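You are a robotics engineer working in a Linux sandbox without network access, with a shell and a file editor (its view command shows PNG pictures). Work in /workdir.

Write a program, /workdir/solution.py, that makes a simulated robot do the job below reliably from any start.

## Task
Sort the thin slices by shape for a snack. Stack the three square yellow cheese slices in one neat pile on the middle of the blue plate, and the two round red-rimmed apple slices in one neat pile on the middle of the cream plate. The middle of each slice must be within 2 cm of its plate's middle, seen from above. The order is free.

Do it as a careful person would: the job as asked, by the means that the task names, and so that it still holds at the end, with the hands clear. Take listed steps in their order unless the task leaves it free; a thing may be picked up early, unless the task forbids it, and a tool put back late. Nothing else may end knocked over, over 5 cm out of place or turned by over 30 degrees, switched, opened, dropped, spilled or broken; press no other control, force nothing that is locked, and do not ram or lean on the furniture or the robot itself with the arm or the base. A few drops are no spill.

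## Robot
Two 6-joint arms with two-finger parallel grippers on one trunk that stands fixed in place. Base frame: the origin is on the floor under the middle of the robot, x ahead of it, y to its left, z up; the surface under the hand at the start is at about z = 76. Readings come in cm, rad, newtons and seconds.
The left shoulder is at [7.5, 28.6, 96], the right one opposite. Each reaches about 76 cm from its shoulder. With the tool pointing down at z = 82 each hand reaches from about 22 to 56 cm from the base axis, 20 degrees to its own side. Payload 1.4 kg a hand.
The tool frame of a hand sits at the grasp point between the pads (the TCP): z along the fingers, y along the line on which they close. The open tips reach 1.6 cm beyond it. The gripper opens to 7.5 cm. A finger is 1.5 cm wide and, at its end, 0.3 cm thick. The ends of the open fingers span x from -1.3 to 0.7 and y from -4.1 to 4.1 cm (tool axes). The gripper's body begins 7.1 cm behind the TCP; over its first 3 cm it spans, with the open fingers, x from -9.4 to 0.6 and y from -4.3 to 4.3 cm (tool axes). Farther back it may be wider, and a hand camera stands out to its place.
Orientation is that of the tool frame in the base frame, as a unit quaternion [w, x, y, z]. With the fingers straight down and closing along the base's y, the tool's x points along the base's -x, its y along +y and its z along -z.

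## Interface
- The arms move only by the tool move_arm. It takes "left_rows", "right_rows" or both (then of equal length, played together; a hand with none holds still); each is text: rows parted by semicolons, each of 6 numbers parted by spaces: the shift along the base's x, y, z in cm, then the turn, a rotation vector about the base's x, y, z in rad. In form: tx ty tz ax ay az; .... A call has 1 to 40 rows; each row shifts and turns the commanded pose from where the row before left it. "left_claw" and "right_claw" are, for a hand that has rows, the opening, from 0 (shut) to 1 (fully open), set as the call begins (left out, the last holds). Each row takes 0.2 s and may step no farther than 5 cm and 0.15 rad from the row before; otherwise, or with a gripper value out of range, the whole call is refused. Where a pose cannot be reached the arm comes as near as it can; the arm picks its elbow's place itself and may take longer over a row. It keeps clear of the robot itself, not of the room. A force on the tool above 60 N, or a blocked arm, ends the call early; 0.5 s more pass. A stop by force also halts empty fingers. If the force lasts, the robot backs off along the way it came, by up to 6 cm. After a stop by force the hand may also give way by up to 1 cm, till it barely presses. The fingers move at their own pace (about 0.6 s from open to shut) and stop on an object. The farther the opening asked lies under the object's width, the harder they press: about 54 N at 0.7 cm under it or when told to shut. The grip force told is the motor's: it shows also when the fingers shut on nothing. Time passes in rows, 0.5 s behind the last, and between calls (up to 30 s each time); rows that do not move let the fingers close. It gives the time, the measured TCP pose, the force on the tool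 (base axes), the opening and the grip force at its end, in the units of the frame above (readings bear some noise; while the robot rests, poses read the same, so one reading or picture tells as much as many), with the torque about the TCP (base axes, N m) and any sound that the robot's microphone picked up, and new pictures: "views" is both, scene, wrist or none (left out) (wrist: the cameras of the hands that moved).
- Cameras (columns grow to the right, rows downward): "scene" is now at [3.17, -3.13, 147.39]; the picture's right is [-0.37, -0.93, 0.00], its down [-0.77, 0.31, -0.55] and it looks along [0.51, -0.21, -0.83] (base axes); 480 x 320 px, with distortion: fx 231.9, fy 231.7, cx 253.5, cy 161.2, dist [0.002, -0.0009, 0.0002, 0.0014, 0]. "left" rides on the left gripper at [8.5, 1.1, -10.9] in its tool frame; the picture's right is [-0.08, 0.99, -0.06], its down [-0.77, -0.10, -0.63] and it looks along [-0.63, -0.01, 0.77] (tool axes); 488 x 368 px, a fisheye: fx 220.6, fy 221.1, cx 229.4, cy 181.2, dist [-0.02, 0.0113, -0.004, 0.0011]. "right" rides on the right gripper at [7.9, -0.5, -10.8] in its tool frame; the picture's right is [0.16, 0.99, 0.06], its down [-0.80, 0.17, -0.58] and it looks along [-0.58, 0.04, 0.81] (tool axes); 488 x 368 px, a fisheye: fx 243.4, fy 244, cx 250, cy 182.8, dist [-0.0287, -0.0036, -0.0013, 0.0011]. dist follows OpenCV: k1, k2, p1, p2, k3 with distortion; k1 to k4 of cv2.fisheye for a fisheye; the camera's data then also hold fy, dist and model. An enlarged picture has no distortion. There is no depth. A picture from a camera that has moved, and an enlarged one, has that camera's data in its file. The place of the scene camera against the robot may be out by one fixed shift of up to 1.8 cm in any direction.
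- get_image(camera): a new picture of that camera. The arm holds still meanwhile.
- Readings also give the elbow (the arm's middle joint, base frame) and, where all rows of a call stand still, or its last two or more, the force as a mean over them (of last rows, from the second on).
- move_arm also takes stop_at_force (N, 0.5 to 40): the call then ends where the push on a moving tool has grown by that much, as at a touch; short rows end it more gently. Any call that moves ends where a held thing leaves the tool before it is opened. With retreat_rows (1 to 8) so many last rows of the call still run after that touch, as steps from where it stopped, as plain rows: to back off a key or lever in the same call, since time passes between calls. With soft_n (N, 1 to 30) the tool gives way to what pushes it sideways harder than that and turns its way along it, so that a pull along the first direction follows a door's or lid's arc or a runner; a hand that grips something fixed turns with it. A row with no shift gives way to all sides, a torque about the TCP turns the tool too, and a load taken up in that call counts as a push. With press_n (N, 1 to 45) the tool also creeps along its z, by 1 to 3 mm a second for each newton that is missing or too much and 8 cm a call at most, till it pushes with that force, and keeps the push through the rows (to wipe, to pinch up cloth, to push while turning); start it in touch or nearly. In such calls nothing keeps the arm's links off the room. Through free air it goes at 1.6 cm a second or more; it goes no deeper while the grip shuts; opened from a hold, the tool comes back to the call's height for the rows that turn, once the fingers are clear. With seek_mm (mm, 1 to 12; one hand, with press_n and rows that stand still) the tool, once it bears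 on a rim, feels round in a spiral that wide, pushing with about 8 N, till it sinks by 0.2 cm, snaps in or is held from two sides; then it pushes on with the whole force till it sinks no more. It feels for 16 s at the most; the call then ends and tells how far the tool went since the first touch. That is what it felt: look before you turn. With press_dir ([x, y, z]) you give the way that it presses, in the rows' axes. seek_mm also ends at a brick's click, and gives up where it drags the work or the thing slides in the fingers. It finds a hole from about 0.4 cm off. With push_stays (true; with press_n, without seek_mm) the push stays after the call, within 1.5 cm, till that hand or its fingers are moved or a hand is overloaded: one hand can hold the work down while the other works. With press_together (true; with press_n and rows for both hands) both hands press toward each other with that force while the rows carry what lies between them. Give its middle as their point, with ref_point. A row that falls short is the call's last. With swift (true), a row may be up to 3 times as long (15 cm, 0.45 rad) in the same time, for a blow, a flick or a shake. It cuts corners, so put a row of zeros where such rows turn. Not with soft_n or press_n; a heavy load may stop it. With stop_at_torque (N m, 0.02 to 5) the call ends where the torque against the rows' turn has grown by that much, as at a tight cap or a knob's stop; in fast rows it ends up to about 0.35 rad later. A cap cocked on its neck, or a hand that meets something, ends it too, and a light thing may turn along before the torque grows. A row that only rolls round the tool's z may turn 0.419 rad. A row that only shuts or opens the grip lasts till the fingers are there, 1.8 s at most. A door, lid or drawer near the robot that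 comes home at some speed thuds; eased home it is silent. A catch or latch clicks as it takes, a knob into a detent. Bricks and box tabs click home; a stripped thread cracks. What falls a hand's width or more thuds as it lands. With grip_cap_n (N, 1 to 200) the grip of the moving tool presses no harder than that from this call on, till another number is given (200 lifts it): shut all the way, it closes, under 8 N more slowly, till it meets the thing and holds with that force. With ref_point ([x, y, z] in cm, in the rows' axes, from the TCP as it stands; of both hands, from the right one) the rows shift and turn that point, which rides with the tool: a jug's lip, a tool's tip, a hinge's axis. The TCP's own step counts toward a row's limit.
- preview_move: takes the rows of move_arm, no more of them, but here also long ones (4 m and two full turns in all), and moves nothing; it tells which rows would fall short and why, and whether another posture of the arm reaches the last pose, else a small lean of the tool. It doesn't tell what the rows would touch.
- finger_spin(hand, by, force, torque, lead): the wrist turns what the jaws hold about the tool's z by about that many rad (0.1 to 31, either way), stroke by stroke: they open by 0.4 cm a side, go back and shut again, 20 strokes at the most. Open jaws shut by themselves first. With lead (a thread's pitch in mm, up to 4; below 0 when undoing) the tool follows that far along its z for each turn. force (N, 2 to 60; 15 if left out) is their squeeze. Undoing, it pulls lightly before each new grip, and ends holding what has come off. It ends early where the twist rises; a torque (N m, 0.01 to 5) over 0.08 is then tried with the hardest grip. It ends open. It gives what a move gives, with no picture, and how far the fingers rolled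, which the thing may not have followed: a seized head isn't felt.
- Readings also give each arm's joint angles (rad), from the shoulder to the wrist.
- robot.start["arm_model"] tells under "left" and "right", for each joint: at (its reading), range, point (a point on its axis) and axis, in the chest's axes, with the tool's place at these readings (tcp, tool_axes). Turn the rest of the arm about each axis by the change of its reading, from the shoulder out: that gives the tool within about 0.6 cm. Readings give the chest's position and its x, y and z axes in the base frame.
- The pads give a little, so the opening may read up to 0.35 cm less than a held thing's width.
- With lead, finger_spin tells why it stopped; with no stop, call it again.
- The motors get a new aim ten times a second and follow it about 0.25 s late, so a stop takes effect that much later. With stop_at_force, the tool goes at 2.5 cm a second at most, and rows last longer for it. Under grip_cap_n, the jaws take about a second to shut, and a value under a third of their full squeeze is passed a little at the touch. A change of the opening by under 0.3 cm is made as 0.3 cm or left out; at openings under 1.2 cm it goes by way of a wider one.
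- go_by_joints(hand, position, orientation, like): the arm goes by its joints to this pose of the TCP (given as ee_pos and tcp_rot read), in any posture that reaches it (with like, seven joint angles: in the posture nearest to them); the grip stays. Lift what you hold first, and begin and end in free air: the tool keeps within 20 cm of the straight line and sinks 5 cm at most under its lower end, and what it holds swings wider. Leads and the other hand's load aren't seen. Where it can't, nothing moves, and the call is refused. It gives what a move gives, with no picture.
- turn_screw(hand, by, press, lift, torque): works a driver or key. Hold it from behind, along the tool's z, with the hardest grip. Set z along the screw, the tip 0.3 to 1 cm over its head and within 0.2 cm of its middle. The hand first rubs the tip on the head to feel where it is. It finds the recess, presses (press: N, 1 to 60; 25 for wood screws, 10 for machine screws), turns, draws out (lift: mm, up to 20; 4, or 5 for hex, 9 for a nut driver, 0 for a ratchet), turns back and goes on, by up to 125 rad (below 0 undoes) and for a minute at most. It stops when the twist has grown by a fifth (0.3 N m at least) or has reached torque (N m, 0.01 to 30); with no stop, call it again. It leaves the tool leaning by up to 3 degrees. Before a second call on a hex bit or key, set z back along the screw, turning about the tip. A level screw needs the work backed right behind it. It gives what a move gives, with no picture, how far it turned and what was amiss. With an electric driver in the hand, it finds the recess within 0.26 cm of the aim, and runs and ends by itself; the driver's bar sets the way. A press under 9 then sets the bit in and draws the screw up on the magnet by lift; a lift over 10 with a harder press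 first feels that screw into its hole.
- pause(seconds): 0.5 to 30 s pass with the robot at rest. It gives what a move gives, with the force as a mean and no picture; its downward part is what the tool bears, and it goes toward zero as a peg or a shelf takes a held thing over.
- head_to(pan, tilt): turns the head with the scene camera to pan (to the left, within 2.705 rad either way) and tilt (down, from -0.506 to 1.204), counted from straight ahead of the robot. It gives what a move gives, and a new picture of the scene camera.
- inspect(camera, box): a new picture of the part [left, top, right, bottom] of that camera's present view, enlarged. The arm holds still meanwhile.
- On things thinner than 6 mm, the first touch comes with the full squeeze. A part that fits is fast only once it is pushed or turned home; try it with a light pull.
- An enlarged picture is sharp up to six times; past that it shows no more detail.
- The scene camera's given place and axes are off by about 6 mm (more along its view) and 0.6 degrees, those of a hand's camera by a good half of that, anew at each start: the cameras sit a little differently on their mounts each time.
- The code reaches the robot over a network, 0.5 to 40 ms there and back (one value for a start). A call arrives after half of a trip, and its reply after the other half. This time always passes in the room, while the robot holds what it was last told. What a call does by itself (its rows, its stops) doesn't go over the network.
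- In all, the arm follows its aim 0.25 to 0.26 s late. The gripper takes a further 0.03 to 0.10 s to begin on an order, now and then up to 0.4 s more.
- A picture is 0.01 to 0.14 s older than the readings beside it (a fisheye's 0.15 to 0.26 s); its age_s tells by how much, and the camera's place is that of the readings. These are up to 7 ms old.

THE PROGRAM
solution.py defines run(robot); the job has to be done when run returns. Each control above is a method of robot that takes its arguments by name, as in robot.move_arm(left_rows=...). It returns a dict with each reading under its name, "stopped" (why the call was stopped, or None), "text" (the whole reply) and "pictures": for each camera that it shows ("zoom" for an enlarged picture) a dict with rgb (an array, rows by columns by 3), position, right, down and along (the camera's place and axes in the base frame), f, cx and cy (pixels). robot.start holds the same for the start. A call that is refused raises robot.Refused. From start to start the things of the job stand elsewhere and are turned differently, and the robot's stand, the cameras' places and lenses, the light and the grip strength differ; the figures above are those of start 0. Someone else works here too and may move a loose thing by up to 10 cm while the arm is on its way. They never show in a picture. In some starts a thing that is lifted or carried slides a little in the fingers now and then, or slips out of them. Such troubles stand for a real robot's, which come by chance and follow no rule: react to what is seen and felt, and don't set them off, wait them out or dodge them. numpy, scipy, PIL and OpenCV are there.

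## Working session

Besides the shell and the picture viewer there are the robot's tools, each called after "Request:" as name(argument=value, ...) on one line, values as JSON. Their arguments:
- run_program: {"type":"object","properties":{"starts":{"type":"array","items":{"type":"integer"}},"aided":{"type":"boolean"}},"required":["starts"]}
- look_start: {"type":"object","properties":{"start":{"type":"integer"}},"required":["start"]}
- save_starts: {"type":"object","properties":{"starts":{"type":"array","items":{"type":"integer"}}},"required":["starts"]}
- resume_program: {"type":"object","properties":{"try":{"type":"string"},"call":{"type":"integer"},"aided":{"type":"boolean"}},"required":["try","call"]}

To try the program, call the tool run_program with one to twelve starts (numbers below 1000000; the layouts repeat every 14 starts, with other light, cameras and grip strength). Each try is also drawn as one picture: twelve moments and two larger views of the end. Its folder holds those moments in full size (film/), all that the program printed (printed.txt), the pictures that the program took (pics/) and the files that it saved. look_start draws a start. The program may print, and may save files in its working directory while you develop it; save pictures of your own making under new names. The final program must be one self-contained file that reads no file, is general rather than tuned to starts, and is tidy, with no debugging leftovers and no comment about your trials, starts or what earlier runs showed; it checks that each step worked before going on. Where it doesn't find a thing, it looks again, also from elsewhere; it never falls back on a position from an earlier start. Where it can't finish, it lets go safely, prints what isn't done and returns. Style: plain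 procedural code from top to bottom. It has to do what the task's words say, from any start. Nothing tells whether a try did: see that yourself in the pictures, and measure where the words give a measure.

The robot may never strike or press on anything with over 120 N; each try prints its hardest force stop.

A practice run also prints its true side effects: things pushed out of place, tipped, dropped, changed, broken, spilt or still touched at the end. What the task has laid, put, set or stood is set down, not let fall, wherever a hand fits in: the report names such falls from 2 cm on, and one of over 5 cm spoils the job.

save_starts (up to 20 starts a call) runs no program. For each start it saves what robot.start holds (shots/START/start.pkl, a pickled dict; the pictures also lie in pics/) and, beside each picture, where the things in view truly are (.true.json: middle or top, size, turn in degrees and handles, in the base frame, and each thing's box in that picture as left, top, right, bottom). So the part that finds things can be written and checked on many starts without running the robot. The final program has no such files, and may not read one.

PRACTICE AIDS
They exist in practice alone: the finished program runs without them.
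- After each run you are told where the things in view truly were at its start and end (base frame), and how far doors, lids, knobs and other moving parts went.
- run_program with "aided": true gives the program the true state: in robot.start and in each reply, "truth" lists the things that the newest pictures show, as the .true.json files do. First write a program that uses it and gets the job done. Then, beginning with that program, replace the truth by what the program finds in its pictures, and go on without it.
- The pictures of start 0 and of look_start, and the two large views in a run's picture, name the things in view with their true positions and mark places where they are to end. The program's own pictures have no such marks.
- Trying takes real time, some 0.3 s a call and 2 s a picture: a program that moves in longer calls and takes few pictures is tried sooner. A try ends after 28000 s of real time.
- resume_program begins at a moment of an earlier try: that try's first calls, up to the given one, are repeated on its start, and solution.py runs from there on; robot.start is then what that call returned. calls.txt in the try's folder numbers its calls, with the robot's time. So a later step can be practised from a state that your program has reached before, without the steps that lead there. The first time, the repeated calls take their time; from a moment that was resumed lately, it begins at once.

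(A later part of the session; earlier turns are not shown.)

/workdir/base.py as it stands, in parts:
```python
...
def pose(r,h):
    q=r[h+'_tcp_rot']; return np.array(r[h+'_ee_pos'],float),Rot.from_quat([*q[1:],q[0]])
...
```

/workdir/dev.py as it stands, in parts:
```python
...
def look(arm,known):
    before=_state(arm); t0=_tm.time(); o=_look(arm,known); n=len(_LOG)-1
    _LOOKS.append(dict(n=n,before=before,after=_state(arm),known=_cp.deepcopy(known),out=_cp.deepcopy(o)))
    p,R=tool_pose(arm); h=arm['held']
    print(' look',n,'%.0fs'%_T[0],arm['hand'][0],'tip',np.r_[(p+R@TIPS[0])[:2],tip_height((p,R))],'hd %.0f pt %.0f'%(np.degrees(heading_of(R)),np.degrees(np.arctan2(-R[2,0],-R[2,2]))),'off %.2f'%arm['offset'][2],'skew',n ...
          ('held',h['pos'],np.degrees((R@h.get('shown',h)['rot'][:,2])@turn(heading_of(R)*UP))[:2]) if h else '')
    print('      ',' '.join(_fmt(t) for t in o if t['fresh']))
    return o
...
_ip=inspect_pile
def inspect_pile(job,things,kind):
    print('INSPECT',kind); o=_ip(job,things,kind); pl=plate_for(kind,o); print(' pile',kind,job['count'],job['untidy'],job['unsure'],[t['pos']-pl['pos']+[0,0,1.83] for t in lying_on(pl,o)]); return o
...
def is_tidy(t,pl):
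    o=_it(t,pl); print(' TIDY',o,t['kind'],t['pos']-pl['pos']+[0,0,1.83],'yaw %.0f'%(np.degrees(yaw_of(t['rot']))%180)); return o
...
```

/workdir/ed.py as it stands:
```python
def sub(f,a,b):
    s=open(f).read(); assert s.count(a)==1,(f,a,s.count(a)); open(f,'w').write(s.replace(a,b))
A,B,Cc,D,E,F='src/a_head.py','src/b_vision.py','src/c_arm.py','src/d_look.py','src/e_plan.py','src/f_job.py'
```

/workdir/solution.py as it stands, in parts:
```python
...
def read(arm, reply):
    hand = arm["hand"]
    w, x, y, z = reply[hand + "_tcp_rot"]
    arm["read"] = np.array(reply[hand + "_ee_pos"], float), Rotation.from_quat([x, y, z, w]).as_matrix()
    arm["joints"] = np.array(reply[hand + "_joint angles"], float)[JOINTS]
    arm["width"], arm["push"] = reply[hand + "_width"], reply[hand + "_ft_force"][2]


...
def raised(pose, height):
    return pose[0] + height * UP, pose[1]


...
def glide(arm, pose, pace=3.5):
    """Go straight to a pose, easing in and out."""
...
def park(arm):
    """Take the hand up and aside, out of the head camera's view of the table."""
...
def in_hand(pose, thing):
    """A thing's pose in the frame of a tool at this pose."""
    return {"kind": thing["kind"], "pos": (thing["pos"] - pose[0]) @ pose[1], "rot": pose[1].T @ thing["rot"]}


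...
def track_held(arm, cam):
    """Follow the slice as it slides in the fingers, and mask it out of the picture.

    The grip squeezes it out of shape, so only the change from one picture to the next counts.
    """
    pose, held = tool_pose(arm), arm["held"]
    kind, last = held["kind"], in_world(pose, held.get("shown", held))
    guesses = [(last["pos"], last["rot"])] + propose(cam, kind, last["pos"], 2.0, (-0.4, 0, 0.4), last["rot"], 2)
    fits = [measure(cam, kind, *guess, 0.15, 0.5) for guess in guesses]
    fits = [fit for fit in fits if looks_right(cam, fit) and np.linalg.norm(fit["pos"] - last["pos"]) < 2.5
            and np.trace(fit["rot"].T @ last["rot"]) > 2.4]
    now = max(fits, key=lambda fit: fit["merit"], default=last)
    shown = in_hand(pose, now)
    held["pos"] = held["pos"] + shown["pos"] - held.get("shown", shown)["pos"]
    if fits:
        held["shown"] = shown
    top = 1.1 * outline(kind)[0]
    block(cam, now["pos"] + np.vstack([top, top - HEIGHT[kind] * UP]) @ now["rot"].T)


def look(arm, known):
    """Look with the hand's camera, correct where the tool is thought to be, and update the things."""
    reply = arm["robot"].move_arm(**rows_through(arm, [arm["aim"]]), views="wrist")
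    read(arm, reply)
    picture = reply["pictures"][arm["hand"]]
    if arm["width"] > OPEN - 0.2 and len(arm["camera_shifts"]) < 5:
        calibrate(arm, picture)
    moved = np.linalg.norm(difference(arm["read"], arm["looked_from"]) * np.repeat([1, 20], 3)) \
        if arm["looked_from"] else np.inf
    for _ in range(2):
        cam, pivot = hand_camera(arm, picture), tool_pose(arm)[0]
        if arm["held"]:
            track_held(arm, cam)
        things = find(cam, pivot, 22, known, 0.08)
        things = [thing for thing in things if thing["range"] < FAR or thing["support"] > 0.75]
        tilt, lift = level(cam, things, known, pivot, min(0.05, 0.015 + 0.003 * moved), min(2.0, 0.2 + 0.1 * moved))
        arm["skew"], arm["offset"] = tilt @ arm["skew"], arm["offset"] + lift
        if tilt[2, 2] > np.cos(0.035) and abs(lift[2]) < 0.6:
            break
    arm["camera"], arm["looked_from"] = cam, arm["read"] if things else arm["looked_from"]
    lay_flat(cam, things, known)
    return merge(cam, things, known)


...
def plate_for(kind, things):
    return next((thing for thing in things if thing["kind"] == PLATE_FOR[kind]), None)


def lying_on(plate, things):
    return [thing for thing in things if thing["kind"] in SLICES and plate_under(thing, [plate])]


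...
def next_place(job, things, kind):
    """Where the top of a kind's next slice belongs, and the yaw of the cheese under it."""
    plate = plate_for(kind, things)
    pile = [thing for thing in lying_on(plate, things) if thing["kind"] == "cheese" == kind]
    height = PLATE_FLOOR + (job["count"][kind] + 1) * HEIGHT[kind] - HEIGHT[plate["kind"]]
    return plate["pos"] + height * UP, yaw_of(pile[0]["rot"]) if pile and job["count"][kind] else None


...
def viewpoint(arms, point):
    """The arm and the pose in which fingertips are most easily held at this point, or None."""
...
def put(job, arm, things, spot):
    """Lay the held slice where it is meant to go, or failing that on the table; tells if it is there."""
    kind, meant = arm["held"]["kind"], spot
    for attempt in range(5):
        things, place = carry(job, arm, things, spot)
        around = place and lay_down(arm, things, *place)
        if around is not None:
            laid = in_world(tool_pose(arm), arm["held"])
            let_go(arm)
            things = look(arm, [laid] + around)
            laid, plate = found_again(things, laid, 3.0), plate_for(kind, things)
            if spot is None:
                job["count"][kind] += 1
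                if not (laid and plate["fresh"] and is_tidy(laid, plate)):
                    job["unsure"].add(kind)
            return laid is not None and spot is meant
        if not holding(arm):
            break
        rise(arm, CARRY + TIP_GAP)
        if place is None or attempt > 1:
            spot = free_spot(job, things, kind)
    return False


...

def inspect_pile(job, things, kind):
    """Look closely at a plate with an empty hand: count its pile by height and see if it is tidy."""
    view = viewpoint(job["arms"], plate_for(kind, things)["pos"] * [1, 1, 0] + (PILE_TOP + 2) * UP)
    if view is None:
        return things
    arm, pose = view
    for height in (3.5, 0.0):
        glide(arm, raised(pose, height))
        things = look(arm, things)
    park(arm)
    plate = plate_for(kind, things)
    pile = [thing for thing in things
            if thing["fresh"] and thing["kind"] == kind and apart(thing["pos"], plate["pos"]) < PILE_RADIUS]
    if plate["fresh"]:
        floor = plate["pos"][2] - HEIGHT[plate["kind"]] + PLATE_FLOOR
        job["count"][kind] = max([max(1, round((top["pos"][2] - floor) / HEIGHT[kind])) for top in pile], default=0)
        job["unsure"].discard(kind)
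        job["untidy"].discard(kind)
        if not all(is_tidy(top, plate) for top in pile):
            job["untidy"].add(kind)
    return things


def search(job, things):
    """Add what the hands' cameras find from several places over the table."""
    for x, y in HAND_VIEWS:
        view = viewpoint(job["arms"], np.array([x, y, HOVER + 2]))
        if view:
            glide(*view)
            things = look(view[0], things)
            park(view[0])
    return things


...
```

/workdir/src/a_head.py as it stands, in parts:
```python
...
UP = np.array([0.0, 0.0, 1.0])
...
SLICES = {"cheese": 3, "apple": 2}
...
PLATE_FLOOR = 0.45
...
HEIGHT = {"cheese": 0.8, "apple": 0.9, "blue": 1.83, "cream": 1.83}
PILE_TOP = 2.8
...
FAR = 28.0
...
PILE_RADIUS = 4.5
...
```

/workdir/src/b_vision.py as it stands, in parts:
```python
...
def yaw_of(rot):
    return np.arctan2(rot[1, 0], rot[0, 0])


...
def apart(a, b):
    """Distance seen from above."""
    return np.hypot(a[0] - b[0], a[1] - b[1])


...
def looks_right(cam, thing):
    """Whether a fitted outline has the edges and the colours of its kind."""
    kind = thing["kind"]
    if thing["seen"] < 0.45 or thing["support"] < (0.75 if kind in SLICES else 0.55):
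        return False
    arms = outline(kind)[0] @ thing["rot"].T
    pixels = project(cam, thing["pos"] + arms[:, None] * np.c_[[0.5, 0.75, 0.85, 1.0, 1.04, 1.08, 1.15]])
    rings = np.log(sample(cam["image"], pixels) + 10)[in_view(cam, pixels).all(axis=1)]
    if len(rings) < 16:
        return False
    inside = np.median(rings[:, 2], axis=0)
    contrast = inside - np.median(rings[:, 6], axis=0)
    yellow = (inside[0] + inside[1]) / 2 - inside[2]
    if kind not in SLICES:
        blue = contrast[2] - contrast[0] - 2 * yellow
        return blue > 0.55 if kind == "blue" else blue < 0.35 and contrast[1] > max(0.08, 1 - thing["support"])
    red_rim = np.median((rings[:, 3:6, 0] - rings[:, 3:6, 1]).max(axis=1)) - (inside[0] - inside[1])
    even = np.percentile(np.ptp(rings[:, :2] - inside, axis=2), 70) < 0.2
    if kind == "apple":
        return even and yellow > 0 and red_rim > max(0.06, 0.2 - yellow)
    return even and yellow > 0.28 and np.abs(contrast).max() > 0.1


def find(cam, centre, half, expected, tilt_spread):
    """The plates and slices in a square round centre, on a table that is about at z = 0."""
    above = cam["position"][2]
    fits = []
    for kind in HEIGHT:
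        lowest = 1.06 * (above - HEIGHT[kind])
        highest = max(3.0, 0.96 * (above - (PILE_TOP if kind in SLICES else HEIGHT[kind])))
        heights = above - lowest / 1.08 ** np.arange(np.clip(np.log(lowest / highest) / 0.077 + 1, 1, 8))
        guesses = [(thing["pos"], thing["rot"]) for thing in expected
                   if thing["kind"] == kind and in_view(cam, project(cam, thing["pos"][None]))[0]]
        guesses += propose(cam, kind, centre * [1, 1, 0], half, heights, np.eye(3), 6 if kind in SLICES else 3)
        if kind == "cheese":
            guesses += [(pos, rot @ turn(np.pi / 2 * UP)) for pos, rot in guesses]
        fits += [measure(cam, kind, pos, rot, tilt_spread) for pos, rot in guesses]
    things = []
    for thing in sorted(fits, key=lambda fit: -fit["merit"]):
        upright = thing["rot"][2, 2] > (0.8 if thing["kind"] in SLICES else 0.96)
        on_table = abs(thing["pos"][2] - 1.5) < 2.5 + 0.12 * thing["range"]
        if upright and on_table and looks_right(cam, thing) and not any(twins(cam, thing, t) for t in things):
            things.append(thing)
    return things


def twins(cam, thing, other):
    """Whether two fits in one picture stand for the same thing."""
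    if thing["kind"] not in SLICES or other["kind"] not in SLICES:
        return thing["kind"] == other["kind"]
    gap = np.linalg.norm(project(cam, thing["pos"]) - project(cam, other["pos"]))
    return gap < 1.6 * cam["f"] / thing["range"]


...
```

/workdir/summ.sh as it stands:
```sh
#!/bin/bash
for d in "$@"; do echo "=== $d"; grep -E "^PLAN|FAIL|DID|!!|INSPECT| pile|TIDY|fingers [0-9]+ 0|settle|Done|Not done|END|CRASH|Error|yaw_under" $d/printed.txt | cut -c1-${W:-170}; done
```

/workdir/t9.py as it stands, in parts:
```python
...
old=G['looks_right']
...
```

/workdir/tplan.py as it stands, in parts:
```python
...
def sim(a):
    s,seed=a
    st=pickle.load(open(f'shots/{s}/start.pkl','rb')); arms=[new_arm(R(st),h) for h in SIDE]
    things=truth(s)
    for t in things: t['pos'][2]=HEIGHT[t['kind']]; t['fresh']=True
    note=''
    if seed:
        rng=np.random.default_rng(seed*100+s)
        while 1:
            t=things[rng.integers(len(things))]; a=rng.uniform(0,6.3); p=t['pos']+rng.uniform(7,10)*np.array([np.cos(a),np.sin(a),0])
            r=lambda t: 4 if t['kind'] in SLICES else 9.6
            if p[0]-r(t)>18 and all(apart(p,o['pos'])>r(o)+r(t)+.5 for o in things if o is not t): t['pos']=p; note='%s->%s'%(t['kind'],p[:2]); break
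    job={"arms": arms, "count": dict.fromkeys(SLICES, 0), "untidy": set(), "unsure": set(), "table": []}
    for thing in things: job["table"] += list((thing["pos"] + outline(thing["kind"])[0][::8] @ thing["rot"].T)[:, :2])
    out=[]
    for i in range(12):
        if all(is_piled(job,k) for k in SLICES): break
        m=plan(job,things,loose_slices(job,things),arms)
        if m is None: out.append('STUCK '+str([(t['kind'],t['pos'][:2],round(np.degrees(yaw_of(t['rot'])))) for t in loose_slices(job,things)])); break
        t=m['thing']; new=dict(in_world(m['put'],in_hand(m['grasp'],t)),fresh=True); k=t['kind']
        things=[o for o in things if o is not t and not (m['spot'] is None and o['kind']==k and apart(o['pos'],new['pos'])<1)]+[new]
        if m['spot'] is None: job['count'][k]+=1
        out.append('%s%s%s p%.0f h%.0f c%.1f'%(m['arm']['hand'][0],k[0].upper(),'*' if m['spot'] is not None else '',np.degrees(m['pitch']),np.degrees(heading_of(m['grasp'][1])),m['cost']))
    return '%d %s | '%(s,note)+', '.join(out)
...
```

View /workdir/o.png

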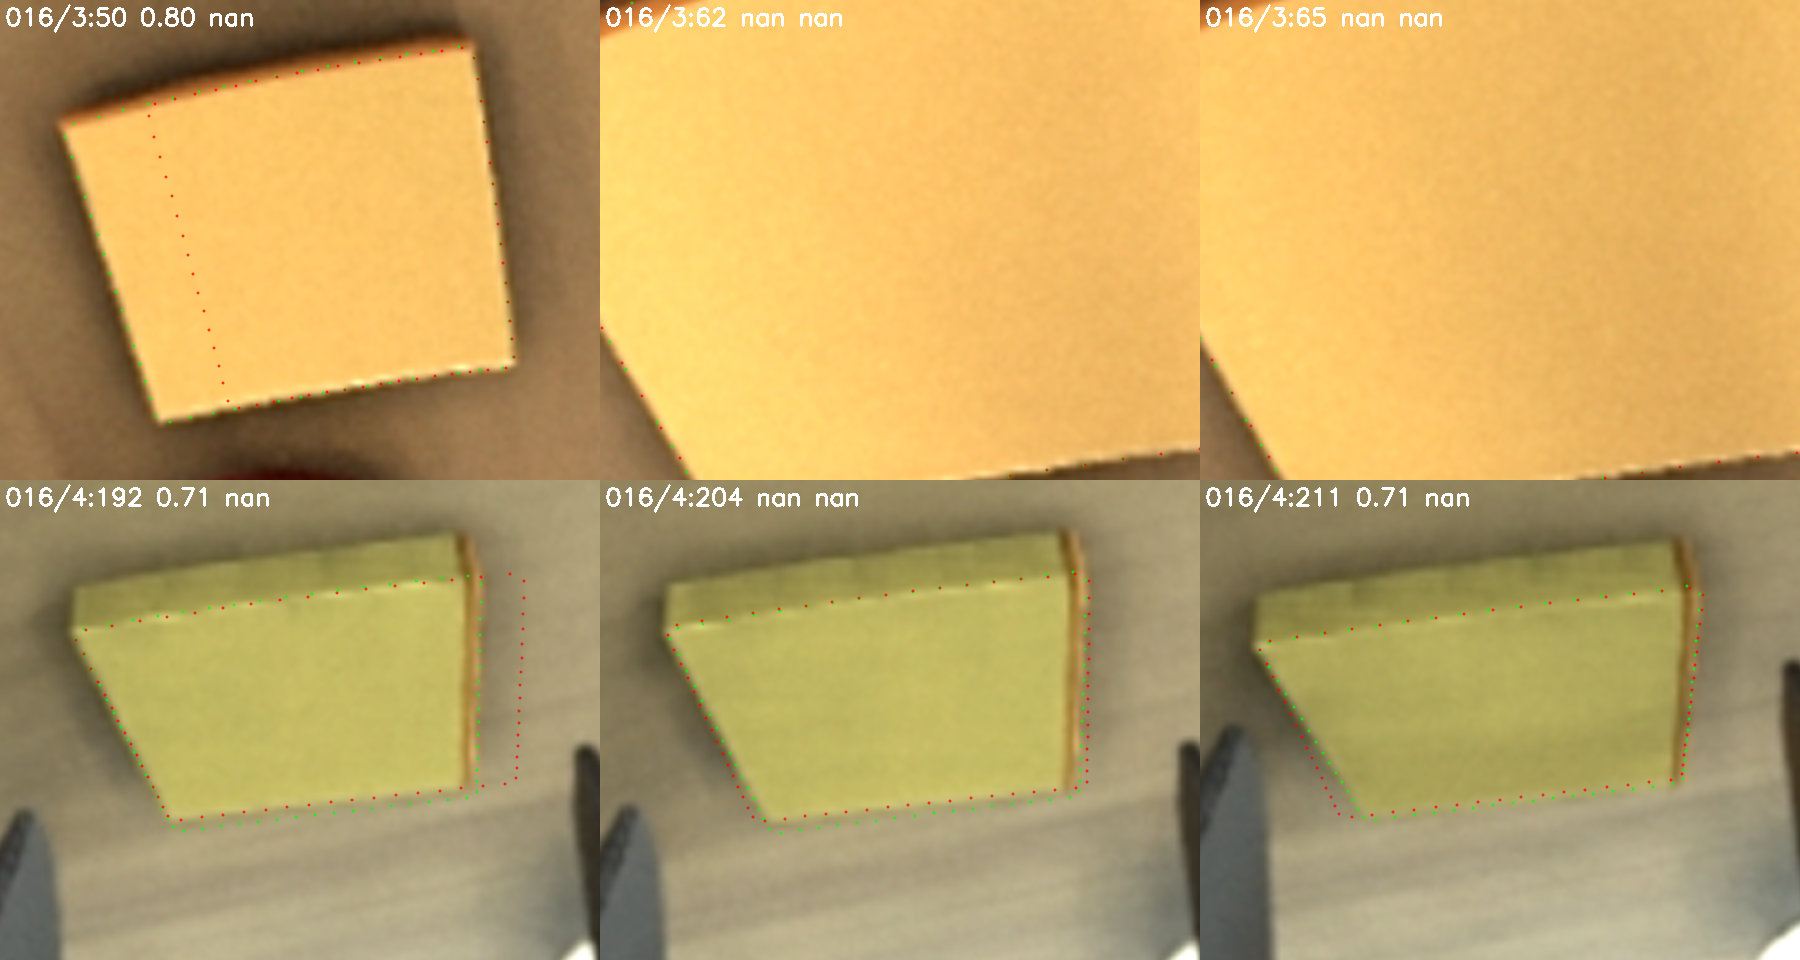

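```bash
cd /workdir && cp old/src_v3/b_vision.py src/ && cp old/src_v3/a_head.py src/ && python3 - <<'E'
from ed import *
sub(B,'''thing["support"] < (0.75 if kind in SLICES else 0.55):''','''thing["support"] < (0.73 if kind in SLICES else 0.6) + 0.45 * (1 - thing["seen"]):''')
sub(B,'''    for thing in sorted(fits, key=lambda fit: -fit["merit"]):''','''    for thing in sorted(fits, key=lambda fit: -fit["merit"] - 0.1 * any(unmoved(fit, old) for old in expected)):''')
sub(B,'''def twins(cam''','''def unmoved(fit, old):
    """Whether a fit bears out what a near look has measured before."""
    return (fit["kind"] == old["kind"] and old.get("range", 0) < FAR and old.get("seen", 1) > 0.8
            and np.linalg.norm(fit["pos"] - old["pos"]) < 1.2 and abs(fit["rot"][:, 0] @ old["rot"][:, 0]) > 0.95)


def twins(cam''')
sub(D,'''        things = [thing for thing in things if thing["range"] < FAR or thing["support"] > 0.75]
''','')
sub(D,'''    The grip squeezes it out of shape, so only the change from one picture to the next counts.
''','''    The grip squeezes it out of shape, so only a clear shift across the view, from one picture to another, counts.
''')
sub(D,'''    shown = in_hand(pose, now)
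    held["pos"] = held["pos"] + shown["pos"] - held.get("shown", shown)["pos"]
    if fits:
        held["shown"] = shown
''','''    slide, ray = now["pos"] - last["pos"], last["pos"] - cam["position"]
    if fits and "shown" not in held:
        held["shown"] = in_hand(pose, now)
    elif np.linalg.norm(np.cross(slide, ray)) > 0.42 * np.linalg.norm(ray):
        held.update(pos=held["pos"] + slide @ pose[1], shown=in_hand(pose, now))
''')
sub(E,'''    pile = [thing for thing in lying_on(plate, things) if thing["kind"] == "cheese" == kind]
''','')
sub(E,'''yaw_of(pile[0]["rot"]) if pile and job["count"][kind] else None''','''job["yaw"][kind] if kind == "cheese" and job["count"][kind] else None''')
sub(F,'''                job["count"][kind] += 1
''','''                job["count"][kind], job["yaw"][kind] = job["count"][kind] + 1, place[1]
''')
sub(F,'''"count": dict.fromkeys(SLICES, 0), "untidy"''','''"count": dict.fromkeys(SLICES, 0), "yaw": {}, "untidy"''')
s=open(F).read()
a=s.index('def inspect_pile('); b=s.index('def search(')
s=s[:a]+'''def inspect_pile(job, things, kind):
    """Look closely at a plate with an empty hand: count its pile by height and see if it is tidy."""
    view = viewpoint(job["arms"], plate_for(kind, things)["pos"] * [1, 1, 0] + (PILE_TOP + 3) * UP)
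    if view is None:
        return things
    (arm, pose), expected = view, job["count"][kind]
    for height in (3.5, 0.0):
        glide(arm, raised(pose, height))
        things = look(arm, things)
        plate = plate_for(kind, things)
        if not plate["fresh"]:
            continue
        pile = [thing for thing in things
                if thing["fresh"] and thing["kind"] == kind and apart(thing["pos"], plate["pos"]) < PILE_RADIUS]
        job["count"][kind] = 0
        job["unsure"].discard(kind)
        job["untidy"].discard(kind)
        for top in sorted(pile, key=lambda thing: thing["pos"][2]):
            layers = (top["pos"][2] - plate["pos"][2] + HEIGHT[plate["kind"]] - PLATE_FLOOR) / HEIGHT[kind]
            job["count"][kind], job["yaw"][kind] = int(np.clip(layers + 0.4, 1, SLICES[kind])), yaw_of(top["rot"])
            if not is_tidy(top, plate):
                job["untidy"].add(kind)
        if job["count"][kind] == expected and kind not in job["untidy"]:
            break
    park(arm)
    return things


'''+s[b:]
open(F,'w').write(s)
E
OMP_NUM_THREADS=1 python3 ev.py 016; cat src/*.py dev.py > solution.py; python3 tplan.py 0 1 | cut -c1-150 | grep -c STUCK
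```

```text
('hand', 'false', 'cheese') 2 016/7:231(0.92) 016/7:262(0.84)
('hand', 'false', 'cream') 1 016/4:99(0.78)
('hand', 'miss', 'plate') 1 016/4:229(2.20)
('hand', 'ok', 'apple') 64 mean 0.00 sd 0.06 min -0.11 max 0.26
('hand', 'ok', 'apple-pile') 8 mean -0.09 sd 0.04 min -0.17 max -0.04
('hand', 'ok', 'blue') 28 mean -0.01 sd 0.02 min -0.07 max 0.03
('hand', 'ok', 'cheese') 61 mean 0.00 sd 0.07 min -0.31 max 0.18
('hand', 'ok', 'cheese-pile') 15 mean 0.11 sd 0.11 min -0.05 max 0.32
('hand', 'ok', 'cream') 21 mean -0.03 sd 0.03 min -0.10 max 0.03
('head', 'ok', 'apple') 31 mean -0.00 sd 0.00 min -0.00 max 0.00
('head', 'ok', 'apple-pile') 23 mean 0.05 sd 0.44 min -0.30 max 0.60
('head', 'ok', 'blue') 33 mean 0.00 sd 0.00 min 0.00 max 0.00
('head', 'ok', 'cheese') 47 mean -0.00 sd 0.00 min -0.00 max 0.00
('head', 'ok', 'cheese-pile') 24 mean -0.17 sd 0.65 min -0.90 max 0.70
('head', 'ok', 'cream') 34 mean 0.00 sd 0.00 min 0.00 max 0.00
('head', 'yaw', 'cheese') 4 016/4:244(-0.10) 016/4:246(-0.10) 016/4:250(-0.10) 016/7:111(0.70)
('held', 'ok', 'apple') 39 mean 0.00 sd 0.00 min 0.00 max 0.00
('held', 'ok', 'cheese') 44 mean 0.00 sd 0.00 min 0.00 max 0.00
0multiprocessing.pool.RemoteTraceback: 
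"""
Traceback (most recent call last):
  File "/workdir/tplan.py", line 24, in sim
    m=plan(job,things,loose_slices(job,things),arms)
  File "/workdir/src/e_plan.py", line 163, in plan
    place, spot = next_place(job, others, kind), free_spot(job, others, kind)
                  ~~~~~~~~~~^^^^^^^^^^^^^^^^^^^
  File "/workdir/src/e_plan.py", line 138, in next_place
    return plate["pos"] + height * UP, job["yaw"][kind] if kind == "cheese" and job["count"][kind] else None
                                       ~~~^^^^^^^
KeyError: 'yaw'
"""

The above exception was the direct cause of the following exception:

Traceback (most recent call last):
  File "/workdir/tplan.py", line 33, in <module>
    for r in p.imap(sim,[(s,seed) for seed in range(int(sys.argv[1]),int(sys.argv[2])) for s in range(14)]): print(r)
             ~~~~~~^^^^^^^^^^^^^^^^^^^^^^^^^^^^^^^^^^^^^^^^^^^^^^^^^^^^^^^^^^^^^^^^^^^^^^^^^^^^^^^^^^^^^^^^
KeyError: 'yaw'
```

Request:
run_program(starts=[8,9,11,13,12,6], aided=true)

```text
start 8: the program ran to its end; ended at 327 s after 209 calls; force stops 0; side effects: none; picture: runs/018_start8/film.png
truly, at the start (base frame, cm): raclette cheese slice middle [34.6, 21.2, 76.2], turned -169.0 degrees; side plate middle [49.9, 13.8, 76.9], turned -65.0 degrees; raclette cheese slice middle [30.5, 2.5, 76.2], turned -7.0 degrees; raclette cheese slice middle [35.3, -13.2, 76.2], turned -1.0 degrees; apple slice middle [27.1, 11.8, 76.3], turned 112.0 degrees; side plate middle [52.8, -10.0, 76.9], turned -180.0 degrees; apple slice middle [25.5, -10.8, 76.3], turned -147.0 degrees
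truly, at the end (base frame, cm): raclette cheese slice middle [49.9, 13.5, 76.7], turned 179.0 degrees; side plate middle [49.9, 13.8, 76.9], turned -65.0 degrees; raclette cheese slice middle [50.1, 13.9, 77.5], turned 0.0 degrees; raclette cheese slice middle [50.0, 14.0, 78.3], turned -1.0 degrees; apple slice middle [52.7, -10.2, 76.8], turned 82.0 degrees; side plate middle [52.8, -10.0, 76.9], turned -180.0 degrees; apple slice middle [52.7, -10.0, 77.7], turned 152.0 degrees

start 9: the program ran to its end; ended at 560 s after 385 calls; force stops 0; side effects: none; picture: runs/018_start9/film.png
truly, at the start (base frame, cm): raclette cheese slice middle [33.6, 26.8, 76.7], turned 168.0 degrees; side plate middle [53.4, 17.8, 77.4], turned 107.0 degrees; raclette cheese slice middle [24.5, 3.6, 76.7], turned -174.0 degrees; raclette cheese slice middle [40.4, -21.4, 76.7], turned 51.0 degrees; apple slice middle [28.7, 16.0, 76.7], turned -97.0 degrees; side plate middle [53.3, -3.2, 77.4], turned -174.0 degrees; apple slice middle [33.4, -1.5, 76.7], turned -103.0 degrees
truly, at the end (base frame, cm): raclette cheese slice middle [53.5, 17.7, 78.8], turned 168.0 degrees; side plate middle [53.4, 17.8, 77.4], turned 107.0 degrees; raclette cheese slice middle [53.4, 18.0, 77.2], turned 168.0 degrees; raclette cheese slice middle [53.3, 17.6, 78.0], turned 169.0 degrees; apple slice middle [53.7, -3.2, 78.1], turned -127.0 degrees; side plate middle [53.3, -3.2, 77.4], turned -174.0 degrees; apple slice middle [53.2, -3.4, 77.2], turned -121.0 degrees

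start 11: the program ran to its end; ended at 462 s after 295 calls; force stops 0; side effects: none; picture: runs/018_start11/film.png
truly, at the start (base frame, cm): raclette cheese slice middle [42.3, 21.7, 76.9], turned 153.0 degrees; side plate middle [57.5, 12.1, 77.6], turned 179.0 degrees; raclette cheese slice middle [34.1, 7.6, 76.9], turned 61.0 degrees; raclette cheese slice middle [39.9, -17.7, 76.9], turned -96.0 degrees; apple slice middle [42.2, 11.5, 76.9], turned -165.0 degrees; side plate middle [54.7, -10.2, 77.6], turned 166.0 degrees; apple slice middle [40.5, -6.6, 76.9], turned -165.0 degrees
truly, at the end (base frame, cm): raclette cheese slice middle [57.6, 12.1, 77.4], turned 165.0 degrees; side plate middle [57.5, 12.1, 77.6], turned 179.0 degrees; raclette cheese slice middle [57.6, 12.2, 78.2], turned 75.0 degrees; raclette cheese slice middle [57.1, 12.0, 79.0], turned -16.0 degrees; apple slice middle [54.7, -10.2, 78.3], turned 151.0 degrees; side plate middle [54.7, -10.2, 77.6], turned 166.0 degrees; apple slice middle [54.6, -10.2, 77.4], turned -165.0 degrees

start 13: the program ran to its end; ended at 333 s after 216 calls; force stops 0; side effects: none; picture: runs/018_start13/film.png
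truly, at the start (base frame, cm): raclette cheese slice middle [32.3, 11.7, 76.3], turned -100.0 degrees; side plate middle [47.2, 8.0, 77.0], turned -1.0 degrees; raclette cheese slice middle [27.8, -2.6, 76.3], turned -56.0 degrees; raclette cheese slice middle [31.6, -24.6, 76.3], turned 51.0 degrees; apple slice middle [24.7, 10.9, 76.3], turned -37.0 degrees; side plate middle [48.8, -13.3, 77.0], turned -178.0 degrees; apple slice middle [34.2, -15.0, 76.3], turned 0.0 degrees
truly, at the end (base frame, cm): raclette cheese slice middle [47.1, 8.2, 77.6], turned -44.0 degrees; side plate middle [47.2, 8.0, 77.0], turned -1.0 degrees; raclette cheese slice middle [47.4, 7.8, 76.8], turned -45.0 degrees; raclette cheese slice middle [47.3, 8.2, 78.4], turned 137.0 degrees; apple slice middle [48.9, -13.5, 77.7], turned -52.0 degrees; side plate middle [48.8, -13.4, 77.0], turned -178.0 degrees; apple slice middle [48.7, -13.4, 76.8], turned 0.0 degrees

start 12: the program ran to its end; ended at 412 s after 255 calls; force stops 0; side effects: none; picture: runs/018_start12/film.png
truly, at the start (base frame, cm): raclette cheese slice middle [47.2, 20.5, 76.3], turned 24.0 degrees; side plate middle [58.3, 2.6, 77.0], turned -169.0 degrees; raclette cheese slice middle [31.9, -5.9, 76.3], turned 30.0 degrees; raclette cheese slice middle [39.5, -28.0, 76.3], turned 102.0 degrees; apple slice middle [42.6, 4.3, 76.4], turned -30.0 degrees; side plate middle [56.0, -21.1, 77.0], turned 176.0 degrees; apple slice middle [34.4, -16.2, 76.4], turned 147.0 degrees
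truly, at the end (base frame, cm): raclette cheese slice middle [58.7, 2.7, 76.8], turned -31.0 degrees; side plate middle [58.3, 2.6, 77.0], turned -169.0 degrees; raclette cheese slice middle [58.5, 2.6, 78.4], turned -32.0 degrees; raclette cheese slice middle [58.3, 3.0, 77.6], turned 148.0 degrees; apple slice middle [56.2, -21.2, 76.9], turned -30.0 degrees; side plate middle [56.0, -21.1, 77.0], turned 176.0 degrees; apple slice middle [56.3, -21.2, 77.8], turned 134.0 degrees

start 6: the program ran to its end; ended at 480 s after 319 calls; force stops 0; side effects: none; picture: runs/018_start6/film.png
truly, at the start (base frame, cm): raclette cheese slice middle [30.8, 14.5, 77.3], turned -178.0 degrees; side plate middle [48.3, 9.3, 78.0], turned 161.0 degrees; raclette cheese slice middle [20.1, -8.1, 77.3], turned -5.0 degrees; raclette cheese slice middle [35.8, -24.7, 77.3], turned 59.0 degrees; apple slice middle [27.5, 4.4, 77.4], turned 174.0 degrees; side plate middle [50.0, -14.4, 78.0], turned -179.0 degrees; apple slice middle [27.7, -14.6, 77.4], turned 165.0 degrees
truly, at the end (base frame, cm): raclette cheese slice middle [48.3, 10.0, 77.8], turned 178.0 degrees; side plate middle [48.3, 10.0, 78.0], turned 161.0 degrees; raclette cheese slice middle [48.5, 10.1, 79.4], turned -2.0 degrees; raclette cheese slice middle [48.3, 10.2, 78.6], turned -2.0 degrees; apple slice middle [50.2, -14.4, 77.9], turned 159.0 degrees; side plate middle [50.0, -14.4, 78.0], turned -179.0 degrees; apple slice middle [50.1, -14.1, 78.8], turned 151.0 degrees
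```

```bash
cd /workdir; ls runs | tail -8; sed -i 's/"untidy": set(), "unsure": set(), "table": \[\]}/"untidy": set(), "unsure": set(), "table": [], "yaw": {}}/; s/if m\[.spot.\] is None: job\[.count.\]\[k\]+=1/if m["spot"] is None: job["count"][k]+=1; job["yaw"][k]=yaw_of(new["rot"])/' tplan.py; W=150 ./summ.sh runs/018_start{8,9,11,13,12,6} | grep -v -E "yaw_under|settle [0-9]+ [56] True|TIDY True" | awk '!(/^PLAN/ && prev ~ /^PLAN/) {print} {prev=$0}' | sed -E "s/ t0 s[0-9.]+ v[0-9.]+ r[0-9]+//"
```

```text
017_start4
017_start7
018_start11
018_start12
018_start13
018_start6
018_start8
018_start9
=== runs/018_start8
PLAN 2.3s ('left', 'ch(34.5,20.8,0.80 y11)', 'cost 1.1 hd 11 pitch 10 puthd -0', None)
 fingers 18 0.0 -> 5.12 6.6
PLAN 1.9s ('right', 'ap(27.0,11.5,0.90 y0)', 'cost 1.4 hd 75 pitch 20 puthd 30', None)
 fingers 58 0.0 -> 6.02 6.8
PLAN 1.2s ('left', 'ch(30.3,2.2,0.80 y172)', 'cost 1.5 hd -8 pitch 10 puthd -0', None)
 fingers 104 0.0 -> 5.15 7.5
PLAN 1.0s ('right', 'ap(25.3,-11.1,0.90 y0)', 'cost 2.4 hd 75 pitch 15 puthd 30', None)
 fingers 145 0.0 -> 5.98 6.6
PLAN 0.3s ('left', 'ch(35.1,-13.4,0.80 y179)', 'cost 2.8 hd -1 pitch 25 puthd -1', None)
 fingers 185 0.0 -> 5.15 3.8
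Done: 3 cheese slices are piled on the blue plate.
Done: 2 apple slices are piled on the cream plate.
END calls 210 time 326.9
=== runs/018_start9
PLAN 1.7s ('left', 'ch(32.5,27.7,0.80 y169)', 'cost 1.5 hd -11 pitch 10 puthd -15', None)
 fingers 18 0.0 -> 5.14 3.3
   !! 22 move_arm stopped in row 4 (left hand): the held thing left the tool; the commanded pose is now the measured one time_s: 37.4 | left joints al
FAIL pick 22
PLAN 1.7s ('right', 'ap(32.7,-0.6,0.90 y0)', 'cost 1.7 hd 60 pitch 25 puthd 45', None)
 fingers 44 0.0 -> 5.99 4.6
   settle 52 7 True [-0.04  0.01  0.2   0.04  0.06 -0.08] [1.2, 0.8, 1.3, -0.6, -0.8, -0.6, -1.4]
PLAN 1.5s ('right', 'ap(27.9,16.8,0.90 y0)', 'cost 1.8 hd 75 pitch 25 puthd 45', None)
 fingers 94 0.0 -> 6.07 3.7
PLAN 0.9s ('left', 'ch(32.2,27.7,0.80 y168)', 'cost 2.9 hd -12 pitch -10 puthd -90', None)
 fingers 137 0.0 -> 5.18 3.6
   !! 142 move_arm stopped in row 12 (left hand): the held thing left the tool; the commanded pose is now the measured one time_s: 212.4 | left joints
FAIL carry 142
FAIL put 142
PLAN 0.9s ('left', 'ch(23.8,4.5,0.80 y7)', 'cost 3.6 hd -83 pitch 0 puthd -90', None)
 fingers 175 0.0 -> 0.0 0.1
FAIL pick 175
PLAN 0.9s ('right', 'ch(39.9,-20.3,0.80 y52)', 'cost 3.6 hd 52 pitch 5 puthd 60', array([34. ,  0. ,  0.8]))
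 fingers 198 0.0 -> 5.14 5.0
   !! 202 move_arm stopped in row 5 (right hand): the held thing left the tool; the commanded pose is now the measured one time_s: 297.0 | right joint
FAIL pick 202
PLAN 0.9s ('left', 'ch(23.8,4.5,0.80 y7)', 'cost 4.0 hd 7 pitch -15 puthd -105', None)
 fingers 236 0.0 -> 5.74 6.8
PLAN 0.6s ('right', 'ch(39.5,-20.4,0.80 y51)', 'cost 4.7 hd -39 pitch 0 puthd 15', array([34. ,  0. ,  0.8]))
 fingers 273 0.0 -> 5.74 8.5
PLAN 0.4s ('left', 'ch(33.1,0.5,0.80 y103)', 'cost 1.0 hd -77 pitch 15 puthd -15', None)
 fingers 311 0.0 -> 5.14 2.5
PLAN 0.3s ('left', 'ch(40.5,24.7,0.80 y20)', 'cost 9.0 hd 20 pitch 20 puthd -14', None)
 fingers 358 0.0 -> 5.14 4.3
Done: 3 cheese slices are piled on the blue plate.
Done: 2 apple slices are piled on the cream plate.
END calls 386 time 559.6
=== runs/018_start11
PLAN 2.5s ('right', 'ap(39.5,-6.3,0.90 y0)', 'cost 1.2 hd 15 pitch 20 puthd 15', None)
 fingers 20 0.0 -> 6.05 6.6
PLAN 1.7s ('right', 'ap(41.4,11.7,0.90 y0)', 'cost 1.6 hd 45 pitch 25 puthd 45', None)
 fingers 59 0.0 -> 6.29 1.4
FAIL carry 63
FAIL put 80
PLAN 0.8s ('right', 'ap(35.6,-2.5,0.90 y0)', 'cost 1.3 hd 45 pitch 20 puthd -0', None)
 fingers 98 0.0 -> 6.24 2.6
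PLAN 1.0s ('left', 'ch(41.5,22.0,0.80 y152)', 'cost 1.7 hd -28 pitch 20 puthd -30', None)
 fingers 133 0.0 -> 5.13 7.6
PLAN 0.8s ('left', 'ch(33.4,7.9,0.80 y61)', 'cost 3.0 hd -29 pitch 20 puthd -15', None)
 fingers 173 0.0 -> 5.75 3.2
PLAN 0.3s ('right', 'ch(38.8,-17.4,0.80 y83)', 'cost 4.4 hd -7 pitch 5 puthd 30', array([34. ,  2. ,  0.8]))
 fingers 213 0.0 -> 5.75 3.3
   settle 225 7 True [-0.12 -0.06 -0.14 -0.1   0.01  0.09] [1.9, 1.9, 2.6, 3.1, 4.2, 4.1, 5.2]
PLAN 0.1s ('left', 'ch(33.8,1.4,0.80 y119)', 'cost 2.9 hd -61 pitch 20 puthd -14', None)
 fingers 258 0.0 -> 5.13 5.4
INSPECT cheese
 pile cheese {'cheese': 3, 'apple': 2} set() set() [array([-0.6 ,  0.13,  3.05])]
Done: 3 cheese slices are piled on the blue plate.
Done: 2 apple slices are piled on the cream plate.
END calls 296 time 461.7
=== runs/018_start13
PLAN 2.0s ('right', 'ap(34.6,-14.8,0.90 y0)', 'cost 0.9 hd 30 pitch 10 puthd 30', None)
 fingers 23 0.0 -> 6.06 6.0
PLAN 1.8s ('left', 'ch(28.1,-2.4,0.80 y124)', 'cost 0.9 hd -56 pitch 10 puthd -45', None)
 fingers 62 0.0 -> 5.16 3.6
   settle 70 7 True [-0.12  0.11 -0.13  0.05  0.16 -0.08] [-0.8, 1.1, 0.0, -1.1, -1.4, -2.9, -0.5]
PLAN 1.5s ('right', 'ap(24.9,11.0,0.90 y0)', 'cost 1.8 hd 60 pitch 10 puthd 45', None)
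 fingers 104 0.0 -> 6.06 4.7
PLAN 0.7s ('left', 'ch(32.6,12.0,0.80 y80)', 'cost 1.8 hd -10 pitch -5 puthd 45', None)
 fingers 150 0.0 -> 5.73 9.0
PLAN 0.3s ('right', 'ch(32.1,-24.4,0.80 y51)', 'cost 4.1 hd -39 pitch 30 puthd 45', None)
 fingers 191 0.0 -> 5.73 4.7
Done: 3 cheese slices are piled on the blue plate.
Done: 2 apple slices are piled on the cream plate.
END calls 217 time 333.0
=== runs/018_start12
PLAN 1.6s ('right', 'ap(42.1,4.2,0.90 y0)', 'cost 1.3 hd 37 pitch 20 puthd 30', None)
FAIL pick 12
PLAN 2.2s ('right', 'ap(42.5,-3.0,0.90 y0)', 'cost 1.0 hd 23 pitch 15 puthd 15', None)
 fingers 35 0.0 -> 6.06 6.3
PLAN 1.6s ('right', 'ap(34.1,-16.0,0.90 y0)', 'cost 1.3 hd 39 pitch 10 puthd 30', None)
 fingers 76 0.0 -> 6.03 2.9
PLAN 0.9s ('left', 'ch(31.2,-5.7,0.80 y121)', 'cost 2.5 hd -59 pitch 30 puthd -30', None)
 fingers 120 0.0 -> 5.74 2.9
   !! 125 move_arm stopped in row 14 (left hand): the held thing left the tool; the commanded pose is now the measured one time_s: 204.3 | left joints
FAIL carry 125
FAIL put 125
PLAN 0.9s ('left', 'ch(46.5,20.2,0.80 y24)', 'cost 2.6 hd 24 pitch 30 puthd -30', None)
 fingers 148 0.0 -> 5.16 2.9
PLAN 0.7s ('right', 'ch(39.2,-27.6,0.80 y103)', 'cost 5.3 hd 13 pitch 35 puthd 60', None)
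 fingers 187 0.0 -> 5.74 3.0
   settle 201 7 True [-0.17 -0.05 -0.37 -0.18  0.24  0.12] [1.6, 2.1, 1.7, 2.3, 1.3, 1.8, 2.1]
PLAN 0.4s ('left', 'ch(45.1,-1.1,0.80 y41)', 'cost 8.2 hd 41 pitch 30 puthd -31', None)
 fingers 232 0.0 -> 5.14 4.1
Done: 3 cheese slices are piled on the blue plate.
Done: 2 apple slices are piled on the cream plate.
END calls 256 time 412.2
=== runs/018_start6
PLAN 2.5s ('right', 'ap(28.2,3.9,0.90 y0)', 'cost 0.9 hd 60 pitch 10 puthd 45', None)
FAIL pick 13
PLAN 2.5s ('right', 'ap(30.6,-5.7,0.90 y0)', 'cost 0.9 hd 60 pitch 10 puthd 45', None)
 fingers 37 0.0 -> 6.08 3.5
   settle 45 7 True [-0.13  0.01 -0.17  0.02  0.18  0.11] [1.0, 0.4, -0.8, -1.4, -1.9, -0.7, -0.7]
PLAN 1.6s ('left', 'ch(31.4,14.1,0.80 y2)', 'cost 1.4 hd 2 pitch 10 puthd -0', None)
 fingers 82 0.0 -> 5.18 3.6
PLAN 1.3s ('right', 'ap(28.4,-15.0,0.90 y0)', 'cost 1.4 hd 60 pitch 5 puthd 45', None)
 fingers 121 0.0 -> 6.05 4.1
PLAN 0.5s ('right', 'ch(36.6,-25.1,0.80 y59)', 'cost 4.5 hd -31 pitch 0 puthd 15', array([34. ,  0. ,  0.8]))
 fingers 167 0.0 -> 5.15 7.6
PLAN 0.3s ('left', 'ch(35.5,-1.4,0.80 y65)', 'cost 1.9 hd -25 pitch 10 puthd -90', None)
 fingers 206 0.0 -> 5.76 4.3
PLAN 0.2s ('right', 'ch(21.4,-8.5,0.80 y87)', 'cost 6.1 hd -3 pitch -20 puthd -15', array([34. ,  0. ,  0.8]))
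 fingers 247 0.0 -> 5.18 3.1
   settle 255 7 True [ 0.08  0.03  0.13  0.06 -0.18 -0.11] [1.4, 0.6, 0.5, 1.2, -1.9, -1.5, -1.5]
PLAN 0.1s ('left', 'ch(34.8,-1.0,0.80 y171)', 'cost 1.1 hd -9 pitch 15 puthd -1', None)
 fingers 293 0.0 -> 5.15 4.8
Done: 3 cheese slices are piled on the blue plate.
Done: 2 apple slices are piled on the cream plate.
END calls 320 time 480.1
```

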